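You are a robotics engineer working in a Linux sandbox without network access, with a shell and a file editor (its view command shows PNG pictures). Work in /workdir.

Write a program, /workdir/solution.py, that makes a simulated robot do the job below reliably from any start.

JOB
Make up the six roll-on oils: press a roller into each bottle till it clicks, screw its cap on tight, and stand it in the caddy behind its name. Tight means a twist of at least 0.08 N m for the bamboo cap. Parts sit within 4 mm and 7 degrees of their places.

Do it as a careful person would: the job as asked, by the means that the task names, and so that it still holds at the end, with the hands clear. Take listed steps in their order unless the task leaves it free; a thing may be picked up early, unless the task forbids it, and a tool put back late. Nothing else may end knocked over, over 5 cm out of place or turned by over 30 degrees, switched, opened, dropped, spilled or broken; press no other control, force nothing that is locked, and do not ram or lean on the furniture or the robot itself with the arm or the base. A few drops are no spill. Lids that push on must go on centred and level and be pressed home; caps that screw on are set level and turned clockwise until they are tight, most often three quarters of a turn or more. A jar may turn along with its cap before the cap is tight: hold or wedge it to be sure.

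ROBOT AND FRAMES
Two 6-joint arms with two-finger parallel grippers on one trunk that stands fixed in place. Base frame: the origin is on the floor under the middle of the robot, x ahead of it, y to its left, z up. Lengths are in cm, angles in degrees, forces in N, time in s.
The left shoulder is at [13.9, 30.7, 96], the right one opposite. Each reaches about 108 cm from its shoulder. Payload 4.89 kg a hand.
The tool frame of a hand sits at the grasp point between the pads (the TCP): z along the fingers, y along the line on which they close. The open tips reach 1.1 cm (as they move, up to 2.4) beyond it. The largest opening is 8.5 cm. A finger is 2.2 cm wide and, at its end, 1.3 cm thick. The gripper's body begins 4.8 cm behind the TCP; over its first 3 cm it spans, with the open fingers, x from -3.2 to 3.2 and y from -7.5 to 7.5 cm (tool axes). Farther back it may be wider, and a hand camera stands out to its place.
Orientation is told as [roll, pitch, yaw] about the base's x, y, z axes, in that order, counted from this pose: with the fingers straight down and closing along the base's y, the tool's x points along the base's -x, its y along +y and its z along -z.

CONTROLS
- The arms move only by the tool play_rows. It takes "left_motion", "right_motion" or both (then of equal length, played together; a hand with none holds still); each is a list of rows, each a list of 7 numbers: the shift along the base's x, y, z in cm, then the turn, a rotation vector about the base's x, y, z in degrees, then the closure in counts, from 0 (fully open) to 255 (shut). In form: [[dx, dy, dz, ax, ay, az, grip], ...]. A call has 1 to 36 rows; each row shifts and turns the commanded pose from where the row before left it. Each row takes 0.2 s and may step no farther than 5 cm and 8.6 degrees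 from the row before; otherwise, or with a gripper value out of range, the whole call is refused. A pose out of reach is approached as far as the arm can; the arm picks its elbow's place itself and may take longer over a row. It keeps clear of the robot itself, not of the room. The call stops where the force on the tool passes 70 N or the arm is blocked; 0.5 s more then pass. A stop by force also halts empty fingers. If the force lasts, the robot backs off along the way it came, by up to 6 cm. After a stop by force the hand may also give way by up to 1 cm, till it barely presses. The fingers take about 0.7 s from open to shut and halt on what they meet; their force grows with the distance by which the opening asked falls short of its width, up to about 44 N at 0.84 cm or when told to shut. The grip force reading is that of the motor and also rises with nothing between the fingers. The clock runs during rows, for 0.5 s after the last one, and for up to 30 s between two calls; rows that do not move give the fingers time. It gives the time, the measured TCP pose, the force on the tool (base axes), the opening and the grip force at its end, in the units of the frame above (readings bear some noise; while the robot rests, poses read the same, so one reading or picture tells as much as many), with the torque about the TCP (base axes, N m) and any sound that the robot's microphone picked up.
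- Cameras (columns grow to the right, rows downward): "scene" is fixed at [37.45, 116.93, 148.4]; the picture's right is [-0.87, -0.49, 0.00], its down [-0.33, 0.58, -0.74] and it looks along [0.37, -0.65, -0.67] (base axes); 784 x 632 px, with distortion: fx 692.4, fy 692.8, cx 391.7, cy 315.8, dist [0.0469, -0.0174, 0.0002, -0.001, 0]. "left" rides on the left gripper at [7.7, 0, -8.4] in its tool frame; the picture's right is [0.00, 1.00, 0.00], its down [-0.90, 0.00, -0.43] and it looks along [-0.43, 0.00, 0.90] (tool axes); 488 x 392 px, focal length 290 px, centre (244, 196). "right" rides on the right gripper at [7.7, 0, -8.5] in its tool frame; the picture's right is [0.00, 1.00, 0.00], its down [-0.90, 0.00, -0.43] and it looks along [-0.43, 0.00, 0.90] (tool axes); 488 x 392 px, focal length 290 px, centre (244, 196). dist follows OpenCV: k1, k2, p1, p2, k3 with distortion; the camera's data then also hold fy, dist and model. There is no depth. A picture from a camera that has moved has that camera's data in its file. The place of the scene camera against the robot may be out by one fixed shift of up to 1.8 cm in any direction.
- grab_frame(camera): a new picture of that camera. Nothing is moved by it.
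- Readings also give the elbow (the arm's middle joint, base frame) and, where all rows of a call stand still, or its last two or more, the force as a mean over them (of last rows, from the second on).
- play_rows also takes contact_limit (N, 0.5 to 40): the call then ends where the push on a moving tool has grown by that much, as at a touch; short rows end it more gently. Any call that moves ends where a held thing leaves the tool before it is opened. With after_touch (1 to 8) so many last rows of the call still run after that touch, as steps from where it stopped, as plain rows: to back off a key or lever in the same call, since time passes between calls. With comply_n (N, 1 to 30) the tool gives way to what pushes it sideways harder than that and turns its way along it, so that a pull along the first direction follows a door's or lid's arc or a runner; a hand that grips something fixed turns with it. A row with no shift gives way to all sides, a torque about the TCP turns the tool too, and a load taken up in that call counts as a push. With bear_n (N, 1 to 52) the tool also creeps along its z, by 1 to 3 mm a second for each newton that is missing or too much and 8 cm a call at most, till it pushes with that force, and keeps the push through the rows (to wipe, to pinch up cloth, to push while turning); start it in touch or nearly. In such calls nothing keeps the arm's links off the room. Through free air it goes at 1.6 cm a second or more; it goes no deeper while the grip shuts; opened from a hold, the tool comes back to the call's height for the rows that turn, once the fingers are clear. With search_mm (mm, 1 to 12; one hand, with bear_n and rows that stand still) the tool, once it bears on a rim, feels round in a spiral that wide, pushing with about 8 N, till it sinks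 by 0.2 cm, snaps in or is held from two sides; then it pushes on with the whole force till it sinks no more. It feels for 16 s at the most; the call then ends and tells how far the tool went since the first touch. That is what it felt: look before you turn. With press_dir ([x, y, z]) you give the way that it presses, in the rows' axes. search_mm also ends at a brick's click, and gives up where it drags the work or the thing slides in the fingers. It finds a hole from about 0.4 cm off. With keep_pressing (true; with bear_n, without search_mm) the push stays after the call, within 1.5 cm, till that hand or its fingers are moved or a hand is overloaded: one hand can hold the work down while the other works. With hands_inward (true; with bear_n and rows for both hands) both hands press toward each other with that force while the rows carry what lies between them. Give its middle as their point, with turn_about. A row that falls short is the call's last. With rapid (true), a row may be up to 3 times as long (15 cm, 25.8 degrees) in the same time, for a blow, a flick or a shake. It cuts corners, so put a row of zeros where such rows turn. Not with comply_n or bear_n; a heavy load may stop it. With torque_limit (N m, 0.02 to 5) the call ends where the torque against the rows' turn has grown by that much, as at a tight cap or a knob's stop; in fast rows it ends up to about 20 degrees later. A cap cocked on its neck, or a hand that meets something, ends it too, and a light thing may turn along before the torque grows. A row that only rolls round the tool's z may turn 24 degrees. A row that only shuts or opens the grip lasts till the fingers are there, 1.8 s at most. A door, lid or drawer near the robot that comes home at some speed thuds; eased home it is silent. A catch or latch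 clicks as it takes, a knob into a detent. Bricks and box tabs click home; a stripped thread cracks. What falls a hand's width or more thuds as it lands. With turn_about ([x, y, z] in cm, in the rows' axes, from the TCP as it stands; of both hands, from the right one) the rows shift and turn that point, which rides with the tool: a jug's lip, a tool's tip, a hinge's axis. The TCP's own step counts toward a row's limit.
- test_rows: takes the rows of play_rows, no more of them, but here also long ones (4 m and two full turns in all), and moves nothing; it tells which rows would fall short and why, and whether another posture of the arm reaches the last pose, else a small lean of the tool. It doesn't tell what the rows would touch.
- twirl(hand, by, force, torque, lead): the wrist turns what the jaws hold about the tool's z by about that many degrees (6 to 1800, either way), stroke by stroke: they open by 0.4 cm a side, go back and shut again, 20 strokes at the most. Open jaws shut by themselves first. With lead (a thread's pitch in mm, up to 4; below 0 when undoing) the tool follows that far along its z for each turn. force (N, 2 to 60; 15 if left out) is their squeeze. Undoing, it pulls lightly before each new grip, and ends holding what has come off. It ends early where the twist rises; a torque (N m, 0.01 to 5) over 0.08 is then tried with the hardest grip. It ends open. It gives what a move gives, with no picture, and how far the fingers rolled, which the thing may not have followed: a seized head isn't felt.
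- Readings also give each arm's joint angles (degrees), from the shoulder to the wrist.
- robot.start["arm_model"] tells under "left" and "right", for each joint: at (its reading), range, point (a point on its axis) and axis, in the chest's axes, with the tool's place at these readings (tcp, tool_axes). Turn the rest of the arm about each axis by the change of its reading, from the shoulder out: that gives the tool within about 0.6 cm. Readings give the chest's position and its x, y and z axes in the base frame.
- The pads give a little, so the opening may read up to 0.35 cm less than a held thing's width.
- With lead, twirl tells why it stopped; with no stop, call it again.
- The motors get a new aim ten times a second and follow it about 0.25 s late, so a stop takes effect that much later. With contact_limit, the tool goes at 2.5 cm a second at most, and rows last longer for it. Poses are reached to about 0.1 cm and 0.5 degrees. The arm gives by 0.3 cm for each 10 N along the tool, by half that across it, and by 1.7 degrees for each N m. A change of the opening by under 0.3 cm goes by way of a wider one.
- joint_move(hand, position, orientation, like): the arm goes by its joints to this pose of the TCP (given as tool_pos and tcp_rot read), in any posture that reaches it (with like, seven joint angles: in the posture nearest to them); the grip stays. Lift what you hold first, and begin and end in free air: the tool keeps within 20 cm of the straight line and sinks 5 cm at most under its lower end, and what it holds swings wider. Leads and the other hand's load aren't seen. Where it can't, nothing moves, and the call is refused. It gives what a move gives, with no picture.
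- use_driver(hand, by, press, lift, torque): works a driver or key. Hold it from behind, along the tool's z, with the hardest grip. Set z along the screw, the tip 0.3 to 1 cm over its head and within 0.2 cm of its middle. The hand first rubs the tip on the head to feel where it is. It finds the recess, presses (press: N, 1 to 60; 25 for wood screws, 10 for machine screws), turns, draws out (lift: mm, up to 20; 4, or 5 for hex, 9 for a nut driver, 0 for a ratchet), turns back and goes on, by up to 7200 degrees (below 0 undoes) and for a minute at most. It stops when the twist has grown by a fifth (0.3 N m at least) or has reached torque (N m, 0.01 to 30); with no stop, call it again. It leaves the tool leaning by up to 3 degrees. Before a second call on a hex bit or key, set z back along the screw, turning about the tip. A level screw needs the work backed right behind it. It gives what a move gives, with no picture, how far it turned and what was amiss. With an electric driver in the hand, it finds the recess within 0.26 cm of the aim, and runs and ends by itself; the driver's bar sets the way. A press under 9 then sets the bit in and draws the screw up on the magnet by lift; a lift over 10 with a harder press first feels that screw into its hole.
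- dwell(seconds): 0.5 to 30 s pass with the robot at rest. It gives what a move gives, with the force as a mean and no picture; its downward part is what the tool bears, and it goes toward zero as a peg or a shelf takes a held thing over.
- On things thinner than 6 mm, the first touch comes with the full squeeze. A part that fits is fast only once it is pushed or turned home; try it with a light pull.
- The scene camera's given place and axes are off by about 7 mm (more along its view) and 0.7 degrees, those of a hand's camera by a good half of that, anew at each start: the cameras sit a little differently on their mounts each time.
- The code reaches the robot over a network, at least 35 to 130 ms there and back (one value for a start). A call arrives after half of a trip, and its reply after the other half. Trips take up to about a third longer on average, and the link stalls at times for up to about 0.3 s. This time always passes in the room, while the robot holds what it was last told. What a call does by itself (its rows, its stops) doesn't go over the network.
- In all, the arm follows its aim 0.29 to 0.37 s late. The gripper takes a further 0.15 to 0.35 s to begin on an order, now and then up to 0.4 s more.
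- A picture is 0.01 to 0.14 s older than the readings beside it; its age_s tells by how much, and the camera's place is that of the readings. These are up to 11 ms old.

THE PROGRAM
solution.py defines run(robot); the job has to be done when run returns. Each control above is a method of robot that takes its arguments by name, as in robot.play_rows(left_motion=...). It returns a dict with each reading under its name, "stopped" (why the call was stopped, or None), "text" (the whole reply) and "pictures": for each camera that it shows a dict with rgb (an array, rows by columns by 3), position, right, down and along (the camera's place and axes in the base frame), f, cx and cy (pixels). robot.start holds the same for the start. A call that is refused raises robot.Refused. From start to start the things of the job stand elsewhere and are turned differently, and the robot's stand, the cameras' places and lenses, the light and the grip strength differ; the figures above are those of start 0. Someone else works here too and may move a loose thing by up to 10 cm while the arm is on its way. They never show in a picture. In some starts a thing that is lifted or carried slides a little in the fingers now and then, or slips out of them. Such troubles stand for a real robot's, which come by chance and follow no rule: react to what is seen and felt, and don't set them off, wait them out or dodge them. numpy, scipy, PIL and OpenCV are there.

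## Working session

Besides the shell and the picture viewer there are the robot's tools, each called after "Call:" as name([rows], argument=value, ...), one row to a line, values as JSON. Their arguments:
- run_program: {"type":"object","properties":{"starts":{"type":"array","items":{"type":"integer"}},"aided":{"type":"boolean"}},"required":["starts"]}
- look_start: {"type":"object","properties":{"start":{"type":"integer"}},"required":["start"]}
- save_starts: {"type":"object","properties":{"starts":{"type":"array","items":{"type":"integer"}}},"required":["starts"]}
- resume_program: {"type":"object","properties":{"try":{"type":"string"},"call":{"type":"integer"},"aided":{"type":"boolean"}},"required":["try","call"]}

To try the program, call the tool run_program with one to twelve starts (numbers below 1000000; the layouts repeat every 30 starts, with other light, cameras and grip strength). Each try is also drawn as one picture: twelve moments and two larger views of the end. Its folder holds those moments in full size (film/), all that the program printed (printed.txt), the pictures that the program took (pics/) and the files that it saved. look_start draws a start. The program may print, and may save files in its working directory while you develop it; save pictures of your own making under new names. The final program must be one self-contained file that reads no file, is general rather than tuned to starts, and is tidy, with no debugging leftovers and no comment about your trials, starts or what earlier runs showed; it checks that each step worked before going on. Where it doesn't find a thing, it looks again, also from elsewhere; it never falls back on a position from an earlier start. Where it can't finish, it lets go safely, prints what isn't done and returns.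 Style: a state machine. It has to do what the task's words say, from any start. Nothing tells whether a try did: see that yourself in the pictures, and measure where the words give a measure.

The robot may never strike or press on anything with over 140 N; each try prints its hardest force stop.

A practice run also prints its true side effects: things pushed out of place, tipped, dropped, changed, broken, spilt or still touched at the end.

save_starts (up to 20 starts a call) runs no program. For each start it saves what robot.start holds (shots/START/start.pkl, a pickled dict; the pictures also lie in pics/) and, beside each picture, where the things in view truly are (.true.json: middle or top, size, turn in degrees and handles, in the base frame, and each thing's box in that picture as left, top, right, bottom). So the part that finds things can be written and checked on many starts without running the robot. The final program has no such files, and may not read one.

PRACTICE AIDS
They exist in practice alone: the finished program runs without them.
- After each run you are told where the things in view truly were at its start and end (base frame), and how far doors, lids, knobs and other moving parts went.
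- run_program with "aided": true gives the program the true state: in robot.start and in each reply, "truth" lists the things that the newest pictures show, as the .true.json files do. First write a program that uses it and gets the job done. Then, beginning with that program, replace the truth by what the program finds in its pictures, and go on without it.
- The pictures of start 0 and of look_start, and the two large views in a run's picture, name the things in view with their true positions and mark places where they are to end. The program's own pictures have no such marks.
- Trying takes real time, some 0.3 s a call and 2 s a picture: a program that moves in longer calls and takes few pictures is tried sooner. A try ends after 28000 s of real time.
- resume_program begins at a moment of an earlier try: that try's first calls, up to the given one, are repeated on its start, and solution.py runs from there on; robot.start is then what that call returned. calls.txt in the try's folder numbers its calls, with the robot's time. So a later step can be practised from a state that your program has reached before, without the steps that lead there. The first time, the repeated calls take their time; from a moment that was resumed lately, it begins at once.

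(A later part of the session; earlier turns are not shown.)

Call:
run_program(starts=[0,1,2,3,4,5,6,7,8,9], aided=true)

```text
start 0: the program ran to its end; ended at 1983 s after 856 calls; force stops 0; side effects: none; picture: runs/011_start0/film.png
truly, at the start (base frame, cm): walnut oil caddy middle [91.2, 49.1, 75.6], turned -76.0 degrees; red roll-on bottle middle [77.2, 55.4, 77.7], turned -46.0 degrees; orange roll-on bottle middle [65.9, 48.5, 77.7], turned 58.0 degrees; yellow roll-on bottle middle [73.1, 47.9, 77.7], turned 28.0 degrees; green roll-on bottle middle [79.8, 41.8, 77.7], turned 107.0 degrees; blue roll-on bottle middle [66.8, 57.6, 77.7], turned -114.0 degrees; purple roll-on bottle middle [75.2, 60.9, 77.7], turned -91.0 degrees; roller insert middle [63.6, 73.8, 75.1], turned -122.0 degrees; bamboo cap middle [72.9, 29.1, 75.6], turned -96.0 degrees; roller insert middle [80.1, 60.6, 75.1], turned 129.0 degrees; bamboo cap middle [67.0, 30.8, 75.6], turned -120.0 degrees; roller insert middle [92.6, 73.6, 75.1], turned 145.0 degrees; bamboo cap middle [73.8, 13.0, 75.6], turned -70.0 degrees; roller insert middle [92.8, 77.1, 75.1], turned -95.0 degrees; bamboo cap middle [67.6, 43.1, 75.6], turned -103.0 degrees; roller insert middle [83.2, 97.0, 75.1], turned 85.0 degrees
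truly, at the end (base frame, cm): walnut oil caddy middle [91.2, 49.1, 75.6], turned -76.0 degrees; red roll-on bottle middle [88.9, 63.0, 78.7], turned -91.0 degrees; orange roll-on bottle middle [65.9, 48.5, 77.7], turned 58.0 degrees; yellow roll-on bottle middle [91.6, 52.2, 78.7], turned 147.0 degrees; green roll-on bottle middle [92.9, 46.7, 78.7], turned -178.0 degrees; blue roll-on bottle middle [64.0, 20.0, 77.7], turned 155.0 degrees; purple roll-on bottle middle [95.7, 35.7, 78.7], turned -63.0 degrees; roller insert middle [64.0, 20.0, 81.7], turned -167.0 degrees; bamboo cap middle [92.9, 46.7, 82.9], turned 74.0 degrees; bamboo cap middle [67.0, 30.8, 75.6], turned -120.0 degrees; bamboo cap middle [77.1, 28.9, 75.6], turned -71.0 degrees; bamboo cap middle [91.6, 52.2, 82.9], turned 157.0 degrees; roller insert middle [83.2, 97.0, 75.1], turned 85.0 degrees; bamboo cap middle [95.7, 35.7, 82.9], turned 70.0 degrees; bamboo cap middle [88.9, 63.0, 82.9], turned -136.0 degrees; roller holder middle [75.5, 80.5, 74.9], turned -90.0 degrees
SCREW_CAP: the cap didn't take its thread.
SCREW_CAP: the cap didn't take its thread.
SEAT_CAP: the cap doesn't go onto the neck.
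Not done for the orange oil: roller, cap and caddy.
Not done for the blue oil: cap and caddy.
4 of 6 oils are made up and stand in the caddy.

start 1: the program ran to its end; ended at 1963 s after 865 calls; force stops 0; side effects: none; picture: runs/011_start1/film.png
truly, at the start (base frame, cm): walnut oil caddy middle [93.2, 49.8, 75.6], turned -89.0 degrees; red roll-on bottle middle [83.0, 38.3, 77.7], turned -101.0 degrees; orange roll-on bottle middle [75.3, 69.3, 77.7], turned -91.0 degrees; yellow roll-on bottle middle [76.4, 43.0, 77.7], turned 74.0 degrees; green roll-on bottle middle [75.5, 35.8, 77.7], turned -84.0 degrees; blue roll-on bottle middle [73.6, 49.6, 77.7], turned -78.0 degrees; purple roll-on bottle middle [72.1, 56.0, 77.7], turned -49.0 degrees; roller insert middle [91.7, 71.8, 75.1], turned -22.0 degrees; bamboo cap middle [70.0, 39.4, 75.6], turned -72.0 degrees; roller insert middle [68.3, 60.4, 75.1], turned -44.0 degrees; bamboo cap middle [68.7, 29.7, 75.6], turned -54.0 degrees; roller insert middle [81.1, 51.2, 75.1], turned 96.0 degrees; bamboo cap middle [74.7, 13.1, 75.6], turned 104.0 degrees; roller insert middle [66.1, 87.7, 75.1], turned 47.0 degrees; bamboo cap middle [77.8, 30.3, 75.6], turned -63.0 degrees; roller insert middle [87.5, 74.2, 75.1], turned -26.0 degrees
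truly, at the end (base frame, cm): walnut oil caddy middle [93.2, 49.8, 75.6], turned -89.0 degrees; red roll-on bottle middle [94.2, 63.7, 78.7], turned -28.0 degrees; orange roll-on bottle middle [94.4, 58.2, 78.7], turned -4.0 degrees; yellow roll-on bottle middle [94.3, 52.5, 78.7], turned 85.0 degrees; green roll-on bottle middle [94.5, 47.1, 78.7], turned -12.0 degrees; blue roll-on bottle middle [94.5, 41.4, 78.7], turned -20.0 degrees; purple roll-on bottle middle [94.6, 35.8, 78.7], turned -65.0 degrees; bamboo cap middle [94.5, 41.4, 82.9], turned 109.0 degrees; bamboo cap middle [94.6, 35.8, 82.9], turned 49.0 degrees; bamboo cap middle [94.5, 47.1, 82.9], turned 43.0 degrees; bamboo cap middle [94.3, 52.5, 82.9], turned 139.0 degrees; bamboo cap middle [94.2, 63.7, 82.8], turned 60.0 degrees; bamboo cap middle [94.4, 58.2, 82.9], turned 122.0 degrees; roller holder middle [75.5, 80.5, 74.9], turned -90.0 degrees; clay saucer middle [67.0, -26.0, 74.6], turned -90.0 degrees; tall bamboo frame middle [84.2, -18.0, 75.5], turned 180.0 degrees
SCREW_CAP: the cap didn't take its thread.
6 of 6 oils are made up and stand in the caddy.

start 2: the program ran to its end; ended at 978 s after 451 calls; force stops 0; side effects: none; picture: runs/011_start2/film.png
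truly, at the start (base frame, cm): walnut oil caddy middle [93.1, 49.0, 75.6], turned -106.0 degrees; red roll-on bottle middle [79.4, 56.6, 77.7], turned -61.0 degrees; orange roll-on bottle middle [66.2, 64.6, 77.7], turned 147.0 degrees; yellow roll-on bottle middle [78.4, 43.8, 77.7], turned 108.0 degrees; green roll-on bottle middle [76.6, 37.3, 77.7], turned -55.0 degrees; blue roll-on bottle middle [73.1, 65.5, 77.7], turned -98.0 degrees; purple roll-on bottle middle [78.8, 63.8, 77.7], turned -83.0 degrees; roller insert middle [86.9, 74.7, 75.1], turned -60.0 degrees; bamboo cap middle [67.3, 34.4, 75.6], turned -71.0 degrees; roller insert middle [87.8, 84.9, 75.1], turned -128.0 degrees; bamboo cap middle [66.0, 26.6, 75.6], turned -125.0 degrees; roller insert middle [69.2, 52.1, 75.1], turned -52.0 degrees; bamboo cap middle [68.6, 16.6, 75.6], turned -61.0 degrees; roller insert middle [64.4, 51.8, 75.1], turned 20.0 degrees; bamboo cap middle [75.4, 28.1, 75.6], turned -91.0 degrees; roller insert middle [92.3, 74.8, 75.1], turned -119.0 degrees
truly, at the end (base frame, cm): walnut oil caddy middle [93.1, 49.0, 75.6], turned -106.0 degrees; red roll-on bottle middle [63.6, 12.0, 77.7], turned -166.0 degrees; orange roll-on bottle middle [66.2, 64.6, 77.7], turned 147.0 degrees; yellow roll-on bottle middle [95.1, 51.4, 78.7], turned -178.0 degrees; green roll-on bottle middle [93.4, 46.1, 78.7], turned 5.0 degrees; blue roll-on bottle middle [73.1, 65.5, 77.7], turned -98.0 degrees; purple roll-on bottle middle [78.8, 63.8, 77.7], turned -83.0 degrees; bamboo cap middle [67.3, 34.4, 75.6], turned -71.0 degrees; roller insert middle [63.6, 12.0, 81.7], turned 82.0 degrees; bamboo cap middle [76.9, 29.0, 75.6], turned -51.0 degrees; roller insert middle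 [69.2, 52.1, 75.1], turned -52.0 degrees; bamboo cap middle [68.6, 16.6, 75.6], turned -61.0 degrees; roller insert middle [64.4, 51.8, 75.1], turned 20.0 degrees; bamboo cap middle [95.1, 51.4, 82.9], turned 73.0 degrees; bamboo cap middle [93.4, 46.1, 82.9], turned -30.0 degrees; roller insert middle [64.9, 75.3, 75.1], turned -140.0 degrees
SCREW_CAP: the cap didn't take its thread.
Not done for the red oil: cap and caddy.
Not done for the orange oil: roller, cap and caddy.
Not done for the blue oil: roller, cap and caddy.
Not done for the purple oil: roller, cap and caddy.
2 of 6 oils are made up and stand in the caddy.

start 3: the program ran to its end; ended at 1608 s after 720 calls; force stops 0; side effects: none; picture: runs/011_start3/film.png
truly, at the start (base frame, cm): walnut oil caddy middle [87.1, 50.1, 75.6], turned -90.0 degrees; red roll-on bottle middle [78.5, 52.6, 77.7], turned -69.0 degrees; orange roll-on bottle middle [71.0, 61.9, 77.7], turned -126.0 degrees; yellow roll-on bottle middle [79.3, 41.2, 77.7], turned 106.0 degrees; green roll-on bottle middle [73.1, 43.2, 77.7], turned -120.0 degrees; blue roll-on bottle middle [66.7, 47.2, 77.7], turned -133.0 degrees; purple roll-on bottle middle [86.0, 71.3, 77.7], turned -17.0 degrees; roller insert middle [73.9, 56.9, 75.1], turned -123.0 degrees; bamboo cap middle [68.5, 30.3, 75.6], turned -25.0 degrees; roller insert middle [95.2, 52.7, 75.1], turned -177.0 degrees; bamboo cap middle [85.5, 18.3, 75.6], turned 175.0 degrees; roller insert middle [66.6, 73.0, 75.1], turned -103.0 degrees; bamboo cap middle [71.8, 15.7, 75.6], turned -79.0 degrees; roller insert middle [97.4, 73.5, 75.1], turned 63.0 degrees; bamboo cap middle [77.3, 30.8, 75.6], turned -114.0 degrees; roller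 insert middle [71.5, 51.5, 75.1], turned -13.0 degrees
truly, at the end (base frame, cm): walnut oil caddy middle [87.1, 50.1, 75.6], turned -90.0 degrees; red roll-on bottle middle [63.6, 22.9, 77.7], turned 64.0 degrees; orange roll-on bottle middle [71.0, 61.9, 77.7], turned -126.0 degrees; yellow roll-on bottle middle [88.3, 52.9, 78.7], turned 120.0 degrees; green roll-on bottle middle [88.3, 47.4, 78.7], turned -8.0 degrees; blue roll-on bottle middle [66.7, 47.2, 77.7], turned -133.0 degrees; purple roll-on bottle middle [88.3, 36.2, 78.7], turned -2.0 degrees; bamboo cap middle [73.9, 29.0, 75.6], turned 39.0 degrees; bamboo cap middle [88.3, 47.4, 82.8], turned 12.0 degrees; roller insert middle [66.6, 73.0, 75.1], turned -103.0 degrees; bamboo cap middle [71.8, 15.7, 75.6], turned -79.0 degrees; bamboo cap middle [88.3, 36.2, 82.9], turned 40.0 degrees; roller insert middle [63.6, 22.9, 81.7], turned -29.0 degrees; bamboo cap middle [65.6, 37.6, 75.6], turned -81.0 degrees; roller insert middle [80.3, 99.7, 75.1], turned -109.0 degrees; bamboo cap middle [88.3, 52.9, 82.9], turned 142.0 degrees
SCREW_CAP: the cap didn't take its thread.
CLAMP: the bottle is no longer in the fingers.
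SCREW_CAP: the cap didn't take its thread.
Not done for the red oil: cap and caddy.
Not done for the orange oil: roller, cap and caddy.
Not done for the blue oil: roller, cap and caddy.
3 of 6 oils are made up and stand in the caddy.

start 4: the program ran to its end; ended at 2315 s after 1062 calls; force stops 0; side effects: none; picture: runs/011_start4/film.png
truly, at the start (base frame, cm): walnut oil caddy middle [93.0, 50.8, 75.6], turned -92.0 degrees; red roll-on bottle middle [80.7, 51.7, 77.7], turned -30.0 degrees; orange roll-on bottle middle [64.6, 60.9, 77.7], turned -104.0 degrees; yellow roll-on bottle middle [83.1, 46.6, 77.7], turned -60.0 degrees; green roll-on bottle middle [66.9, 48.7, 77.7], turned -91.0 degrees; blue roll-on bottle middle [69.5, 61.9, 77.7], turned -118.0 degrees; purple roll-on bottle middle [72.8, 48.1, 77.7], turned -106.0 degrees; roller insert middle [85.4, 59.5, 75.1], turned 103.0 degrees; bamboo cap middle [82.8, 37.1, 75.6], turned -71.0 degrees; roller insert middle [70.6, 53.3, 75.1], turned -150.0 degrees; bamboo cap middle [73.3, 25.2, 75.6], turned -55.0 degrees; roller insert middle [70.7, 67.9, 75.1], turned 151.0 degrees; bamboo cap middle [66.9, 20.5, 75.6], turned -76.0 degrees; roller insert middle [80.4, 93.3, 75.1], turned 3.0 degrees; bamboo cap middle [71.4, 41.6, 75.6], turned 45.0 degrees; roller insert middle [81.9, 64.9, 75.1], turned -132.0 degrees
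truly, at the end (base frame, cm): walnut oil caddy middle [93.0, 50.8, 75.6], turned -92.0 degrees; red roll-on bottle middle [94.8, 64.7, 78.7], turned 75.0 degrees; orange roll-on bottle middle [64.2, 18.9, 77.7], turned 164.0 degrees; yellow roll-on bottle middle [94.4, 53.5, 78.7], turned 43.0 degrees; green roll-on bottle middle [94.2, 47.9, 78.7], turned -31.0 degrees; blue roll-on bottle middle [93.9, 42.3, 78.7], turned -28.0 degrees; purple roll-on bottle middle [93.8, 36.7, 78.7], turned -95.0 degrees; bamboo cap middle [94.4, 53.5, 82.8], turned 76.0 degrees; bamboo cap middle [93.8, 36.7, 82.9], turned 99.0 degrees; bamboo cap middle [94.2, 47.9, 82.9], turned -177.0 degrees; roller insert middle [64.2, 18.9, 81.7], turned -164.0 degrees; bamboo cap middle [93.9, 42.3, 82.8], turned -119.0 degrees; bamboo cap middle [73.9, 29.0, 75.6], turned -35.0 degrees; bamboo cap middle [94.8, 64.7, 82.8], turned 120.0 degrees; clay saucer middle [67.0, -26.0, 74.6], turned -90.0 degrees; roller holder middle [75.5, 80.5, 74.9], turned -90.0 degrees
STOW: the oil doesn't go into its hole.
SEAT_CAP: the cap doesn't go onto the neck.
SCREW_CAP: the cap didn't take its thread.
SCREW_CAP: the cap didn't take its thread.
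Not done for the orange oil: cap and caddy.
5 of 6 oils are made up and stand in the caddy.

start 5: the program ran to its end; ended at 2454 s after 1042 calls; force stops 0; side effects: none; picture: runs/011_start5/film.png
truly, at the start (base frame, cm): walnut oil caddy middle [91.2, 52.3, 75.6], turned -80.0 degrees; red roll-on bottle middle [76.4, 53.9, 77.7], turned -161.0 degrees; orange roll-on bottle middle [64.7, 52.9, 77.7], turned -103.0 degrees; yellow roll-on bottle middle [74.4, 42.6, 77.7], turned -52.0 degrees; green roll-on bottle middle [63.9, 48.0, 77.7], turned -71.0 degrees; blue roll-on bottle middle [70.7, 57.4, 77.7], turned -98.0 degrees; purple roll-on bottle middle [77.7, 59.5, 77.7], turned -103.0 degrees; roller insert middle [63.6, 61.4, 75.1], turned -174.0 degrees; bamboo cap middle [67.9, 41.7, 75.6], turned -105.0 degrees; roller insert middle [74.2, 95.5, 75.1], turned -43.0 degrees; bamboo cap middle [71.3, 24.2, 75.6], turned -94.0 degrees; roller insert middle [63.3, 73.9, 75.1], turned -34.0 degrees; bamboo cap middle [85.3, 12.6, 75.6], turned -57.0 degrees; roller insert middle [82.6, 92.6, 75.1], turned -8.0 degrees; bamboo cap middle [75.8, 36.0, 75.6], turned -146.0 degrees; roller insert middle [77.8, 71.3, 76.1], turned 95.0 degrees
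truly, at the end (base frame, cm): walnut oil caddy middle [91.2, 52.3, 75.6], turned -80.0 degrees; red roll-on bottle middle [90.0, 66.2, 78.7], turned -161.0 degrees; orange roll-on bottle middle [91.0, 60.7, 78.7], turned -14.0 degrees; yellow roll-on bottle middle [91.9, 55.1, 78.7], turned -138.0 degrees; green roll-on bottle middle [64.0, 23.9, 77.7], turned -146.0 degrees; blue roll-on bottle middle [93.9, 44.1, 78.7], turned 8.0 degrees; purple roll-on bottle middle [94.8, 38.6, 78.7], turned -74.0 degrees; bamboo cap middle [73.9, 28.9, 75.6], turned -56.0 degrees; roller insert middle [64.0, 23.9, 81.7], turned 137.0 degrees; bamboo cap middle [91.0, 60.7, 82.8], turned 113.0 degrees; bamboo cap middle [93.9, 44.1, 82.9], turned 171.0 degrees; bamboo cap middle [90.0, 66.2, 82.9], turned -176.0 degrees; bamboo cap middle [94.8, 38.6, 82.9], turned 47.0 degrees; bamboo cap middle [91.9, 55.1, 82.9], turned -106.0 degrees; roller holder middle [76.1, 76.1, 74.9], turned -100.0 degrees
SCREW_CAP: the cap didn't take its thread.
SEAT_CAP: the left fingers didn't close on a cap.
STOW: the oil is no longer in the fingers.
SCREW_CAP: the cap didn't take its thread.
Not done for the green oil: cap and caddy.
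5 of 6 oils are made up and stand in the caddy.

start 6: the program ran to its end; ended at 1892 s after 804 calls; force stops 0; side effects: none; picture: runs/011_start6/film.png
truly, at the start (base frame, cm): walnut oil caddy middle [90.8, 51.4, 75.6], turned -80.0 degrees; red roll-on bottle middle [75.9, 46.5, 77.7], turned -78.0 degrees; orange roll-on bottle middle [69.9, 65.6, 77.7], turned 32.0 degrees; yellow roll-on bottle middle [77.4, 36.8, 77.7], turned -37.0 degrees; green roll-on bottle middle [70.4, 37.9, 77.7], turned -110.0 degrees; blue roll-on bottle middle [68.7, 46.8, 77.7], turned -116.0 degrees; purple roll-on bottle middle [80.6, 51.6, 77.7], turned -68.0 degrees; roller insert middle [90.1, 75.5, 75.1], turned -153.0 degrees; bamboo cap middle [69.5, 33.0, 75.6], turned -102.0 degrees; roller insert middle [80.5, 62.4, 75.1], turned -139.0 degrees; bamboo cap middle [65.3, 27.2, 75.6], turned -98.0 degrees; roller insert middle [76.2, 92.9, 75.1], turned -145.0 degrees; bamboo cap middle [83.6, 20.0, 75.6], turned -24.0 degrees; roller insert middle [73.9, 50.5, 75.1], turned -14.0 degrees; bamboo cap middle [83.2, 26.3, 75.6], turned -74.0 degrees; roller insert middle [74.5, 62.1, 75.1], turned 39.0 degrees
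truly, at the end (base frame, cm): walnut oil caddy middle [90.8, 51.4, 75.6], turned -80.0 degrees; red roll-on bottle middle [63.9, 16.0, 77.7], turned -155.0 degrees; orange roll-on bottle middle [69.9, 65.6, 77.7], turned 32.0 degrees; yellow roll-on bottle middle [77.4, 36.8, 77.7], turned -37.0 degrees; green roll-on bottle middle [70.4, 37.9, 77.7], turned -110.0 degrees; blue roll-on bottle middle [68.7, 46.8, 77.7], turned -116.0 degrees; purple roll-on bottle middle [94.3, 37.9, 78.7], turned -172.0 degrees; roller insert middle [63.9, 16.0, 81.7], turned 55.0 degrees; bamboo cap middle [69.5, 33.0, 75.6], turned -102.0 degrees; bamboo cap middle [65.3, 27.2, 75.6], turned -98.0 degrees; roller insert middle [76.2, 92.9, 75.1], turned -145.0 degrees; bamboo cap middle [86.0, 26.0, 75.6], turned 44.0 degrees; roller insert middle [73.9, 50.5, 75.1], turned -14.0 degrees; bamboo cap middle [94.3, 37.9, 82.8], turned 46.0 degrees; roller insert middle [74.5, 62.1, 75.1], turned 39.0 degrees; bamboo cap middle [72.9, 27.4, 75.6], turned -79.0 degrees
SEAT_CAP: the left fingers didn't close on a cap.
SCREW_CAP: the cap didn't take its thread.
STOW: the oil doesn't go into its hole.
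STOW: the oil doesn't go into its hole.
STOW: there is no room to set a oil down.
STOW: there is no room to set a oil down.
SCREW_CAP: the cap didn't take its thread.
Not done for the red oil: cap and caddy.
Not done for the orange oil: roller, cap and caddy.
Not done for the yellow oil: roller, cap and caddy.
Not done for the green oil: roller, cap and caddy.
Not done for the blue oil: roller, cap and caddy.
1 of 6 oils are made up and stand in the caddy.

start 7: the program ran to its end; ended at 2677 s after 1254 calls; force stops 0; side effects: none; picture: runs/011_start7/film.png
truly, at the start (base frame, cm): walnut oil caddy middle [92.4, 52.8, 75.6], turned -103.0 degrees; red roll-on bottle middle [79.7, 50.4, 77.7], turned -94.0 degrees; orange roll-on bottle middle [65.7, 62.5, 77.7], turned -126.0 degrees; yellow roll-on bottle middle [78.3, 43.9, 77.7], turned -16.0 degrees; green roll-on bottle middle [68.0, 49.4, 77.7], turned -92.0 degrees; blue roll-on bottle middle [72.7, 66.3, 77.7], turned -162.0 degrees; purple roll-on bottle middle [78.0, 61.2, 77.7], turned -52.0 degrees; roller insert middle [65.1, 68.6, 75.1], turned -172.0 degrees; bamboo cap middle [69.4, 34.4, 75.6], turned 163.0 degrees; roller insert middle [64.9, 78.9, 75.1], turned 124.0 degrees; bamboo cap middle [76.9, 37.3, 75.6], turned -56.0 degrees; roller insert middle [87.2, 86.4, 75.1], turned -85.0 degrees; bamboo cap middle [68.4, 20.9, 75.6], turned 159.0 degrees; roller insert middle [68.2, 88.4, 75.1], turned 143.0 degrees; bamboo cap middle [74.6, 32.1, 75.6], turned -124.0 degrees; roller insert middle [72.8, 58.8, 75.1], turned -126.0 degrees
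truly, at the end (base frame, cm): walnut oil caddy middle [92.4, 52.8, 75.6], turned -103.0 degrees; red roll-on bottle middle [96.6, 66.2, 78.7], turned -49.0 degrees; orange roll-on bottle middle [65.7, 62.5, 77.7], turned -126.0 degrees; yellow roll-on bottle middle [94.2, 55.4, 78.7], turned 103.0 degrees; green roll-on bottle middle [63.6, 34.9, 77.7], turned -167.0 degrees; blue roll-on bottle middle [91.8, 44.4, 78.7], turned 138.0 degrees; purple roll-on bottle middle [90.5, 38.8, 78.7], turned 7.0 degrees; bamboo cap middle [90.5, 38.8, 82.8], turned -77.0 degrees; roller insert middle [63.6, 34.9, 81.7], turned 78.0 degrees; bamboo cap middle [96.6, 66.2, 82.8], turned 45.0 degrees; bamboo cap middle [68.4, 20.9, 75.6], turned 159.0 degrees; bamboo cap middle [94.2, 55.4, 82.8], turned 70.0 degrees; bamboo cap middle [91.8, 44.4, 82.9], turned -79.0 degrees; roller insert middle [63.3, 72.4, 75.1], turned 114.0 degrees; bamboo cap middle [70.9, 47.0, 75.6], turned 120.0 degrees; roller holder middle [75.5, 80.5, 74.9], turned -90.0 degrees
STOW: the oil doesn't go into its hole.
SCREW_CAP: the cap didn't take its thread.
SEAT_CAP: the cap doesn't go onto the neck.
SEAT_CAP: the cap doesn't go onto the neck.
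SEAT_CAP: the cap doesn't go onto the neck.
STOW: the oil doesn't go into its hole.
SCREW_CAP: the cap didn't take its thread.
Not done for the orange oil: roller, cap and caddy.
Not done for the green oil: cap and caddy.
4 of 6 oils are made up and stand in the caddy.

start 8: the program ran to its end; ended at 2644 s after 1239 calls; force stops 0; side effects: none; picture: runs/011_start8/film.png
truly, at the start (base frame, cm): walnut oil caddy middle [91.6, 51.0, 75.6], turned -92.0 degrees; red roll-on bottle middle [77.6, 47.9, 77.7], turned 98.0 degrees; orange roll-on bottle middle [73.5, 61.1, 77.7], turned -126.0 degrees; yellow roll-on bottle middle [74.8, 41.5, 77.7], turned -55.0 degrees; green roll-on bottle middle [63.4, 47.6, 77.7], turned -65.0 degrees; blue roll-on bottle middle [72.9, 53.0, 77.7], turned -122.0 degrees; purple roll-on bottle middle [81.3, 53.6, 77.7], turned -105.0 degrees; roller insert middle [77.0, 70.3, 75.1], turned 99.0 degrees; bamboo cap middle [64.2, 37.6, 75.6], turned -138.0 degrees; roller insert middle [68.5, 62.7, 75.1], turned -138.0 degrees; bamboo cap middle [63.3, 27.3, 75.6], turned -98.0 degrees; roller insert middle [80.9, 70.7, 75.1], turned -119.0 degrees; bamboo cap middle [85.8, 30.1, 75.6], turned -111.0 degrees; roller insert middle [82.2, 62.3, 75.1], turned -3.0 degrees; bamboo cap middle [82.3, 39.0, 75.6], turned 180.0 degrees; roller insert middle [62.7, 84.2, 75.1], turned 83.0 degrees
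truly, at the end (base frame, cm): walnut oil caddy middle [91.6, 51.0, 75.6], turned -92.0 degrees; red roll-on bottle middle [93.2, 65.0, 78.7], turned -61.0 degrees; orange roll-on bottle middle [93.0, 59.4, 78.7], turned 9.0 degrees; yellow roll-on bottle middle [92.8, 53.7, 78.7], turned 16.0 degrees; green roll-on bottle middle [63.4, 47.6, 77.7], turned -65.0 degrees; blue roll-on bottle middle [64.1, 15.9, 77.7], turned 109.0 degrees; purple roll-on bottle middle [92.3, 37.0, 78.7], turned -48.0 degrees; bamboo cap middle [73.7, 26.2, 75.6], turned -2.0 degrees; roller insert middle [64.1, 15.9, 81.7], turned -17.0 degrees; bamboo cap middle [63.3, 27.3, 75.6], turned -98.0 degrees; bamboo cap middle [92.3, 37.0, 82.9], turned 0.0 degrees; bamboo cap middle [93.2, 65.0, 82.9], turned 35.0 degrees; roller insert middle [62.7, 84.2, 75.1], turned 83.0 degrees; bamboo cap middle [92.8, 53.7, 82.9], turned 128.0 degrees; bamboo cap middle [93.0, 59.4, 82.9], turned 140.0 degrees; roller holder middle [75.5, 80.5, 74.9], turned -90.0 degrees
SEAT_CAP: the cap doesn't go onto the neck.
SEAT_CAP: the cap doesn't go onto the neck.
SEAT_CAP: the cap doesn't go onto the neck.
SCREW_CAP: the cap didn't take its thread.
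STOW: the oil doesn't go into its hole.
SCREW_CAP: the cap didn't take its thread.
SCREW_CAP: the cap didn't take its thread.
Not done for the green oil: roller, cap and caddy.
Not done for the blue oil: cap and caddy.
4 of 6 oils are made up and stand in the caddy.

start 9: the program ran to its end; ended at 3258 s after 1464 calls; force stops 0; side effects: none; picture: runs/011_start9/film.png
truly, at the start (base frame, cm): walnut oil caddy middle [91.6, 54.9, 75.6], turned -90.0 degrees; red roll-on bottle middle [80.0, 49.3, 77.7], turned -75.0 degrees; orange roll-on bottle middle [67.3, 60.1, 77.7], turned -92.0 degrees; yellow roll-on bottle middle [81.8, 39.9, 77.7], turned -83.0 degrees; green roll-on bottle middle [63.2, 52.8, 77.7], turned -111.0 degrees; blue roll-on bottle middle [68.5, 54.0, 77.7], turned -92.0 degrees; purple roll-on bottle middle [78.5, 53.7, 77.7], turned -92.0 degrees; roller insert middle [84.5, 51.4, 75.1], turned -62.0 degrees; bamboo cap middle [72.4, 39.3, 75.6], turned -65.0 degrees; roller insert middle [83.3, 44.5, 75.1], turned -161.0 degrees; bamboo cap middle [71.1, 26.5, 75.6], turned -67.0 degrees; roller insert middle [80.8, 62.8, 75.1], turned 77.0 degrees; bamboo cap middle [71.9, 15.4, 75.6], turned -124.0 degrees; roller insert middle [77.3, 62.9, 75.1], turned 35.0 degrees; bamboo cap middle [84.3, 32.9, 75.6], turned -112.0 degrees; roller insert middle [71.6, 69.6, 75.1], turned -131.0 degrees
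truly, at the end (base frame, cm): walnut oil caddy middle [91.6, 54.9, 75.6], turned -90.0 degrees; red roll-on bottle middle [92.7, 68.8, 78.7], turned 169.0 degrees; orange roll-on bottle middle [92.8, 63.3, 78.7], turned -3.0 degrees; yellow roll-on bottle middle [92.7, 57.8, 78.7], turned 120.0 degrees; green roll-on bottle middle [92.8, 52.1, 78.7], turned -95.0 degrees; blue roll-on bottle middle [92.8, 46.6, 78.7], turned -68.0 degrees; purple roll-on bottle middle [92.8, 40.8, 78.7], turned -19.0 degrees; bamboo cap middle [92.8, 40.8, 82.9], turned 93.0 degrees; bamboo cap middle [92.8, 46.6, 82.9], turned -88.0 degrees; bamboo cap middle [92.8, 63.3, 82.9], turned 97.0 degrees; bamboo cap middle [92.7, 57.8, 82.9], turned -172.0 degrees; bamboo cap middle [92.7, 68.8, 82.9], turned -132.0 degrees; bamboo cap middle [92.8, 52.1, 82.9], turned 111.0 degrees; roller holder middle [75.5, 80.5, 74.9], turned -90.0 degrees
STOW: the oil is no longer in the fingers.
SCREW_CAP: the cap didn't take its thread.
SCREW_CAP: the cap didn't take its thread.
SCREW_CAP: the cap didn't take its thread.
SCREW_CAP: the cap didn't take its thread.
SEAT_CAP: the cap doesn't go onto the neck.
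6 of 6 oils are made up and stand in the caddy.
```

```bash
cd /workdir && ls && wc -l src/*.py
```

```text
__pycache__
all.py
build.sh
cal.py
cal2.py
dry.py
e1.py
e2.py
e3.py
e4.py
e5.py
e6.py
e7.py
e8.py
f1.py
f2.py
geo.py
kin.py
load.py
mont.py
o0.txt
o1.txt
pics
recs.py
rel.py
runs
shots
solution.py
src
src_ctx2
start0
t1.py
t2.py
t3.py
t4.py
t5.py
t6.py
t7.py
tr.py
v
xlib.py
  227 src/a_base.py
  426 src/b_vision.py
  186 src/c_plan.py
  170 src/d_hands.py
  387 src/e_job.py
   59 src/z_dev.py
 1455 total
```

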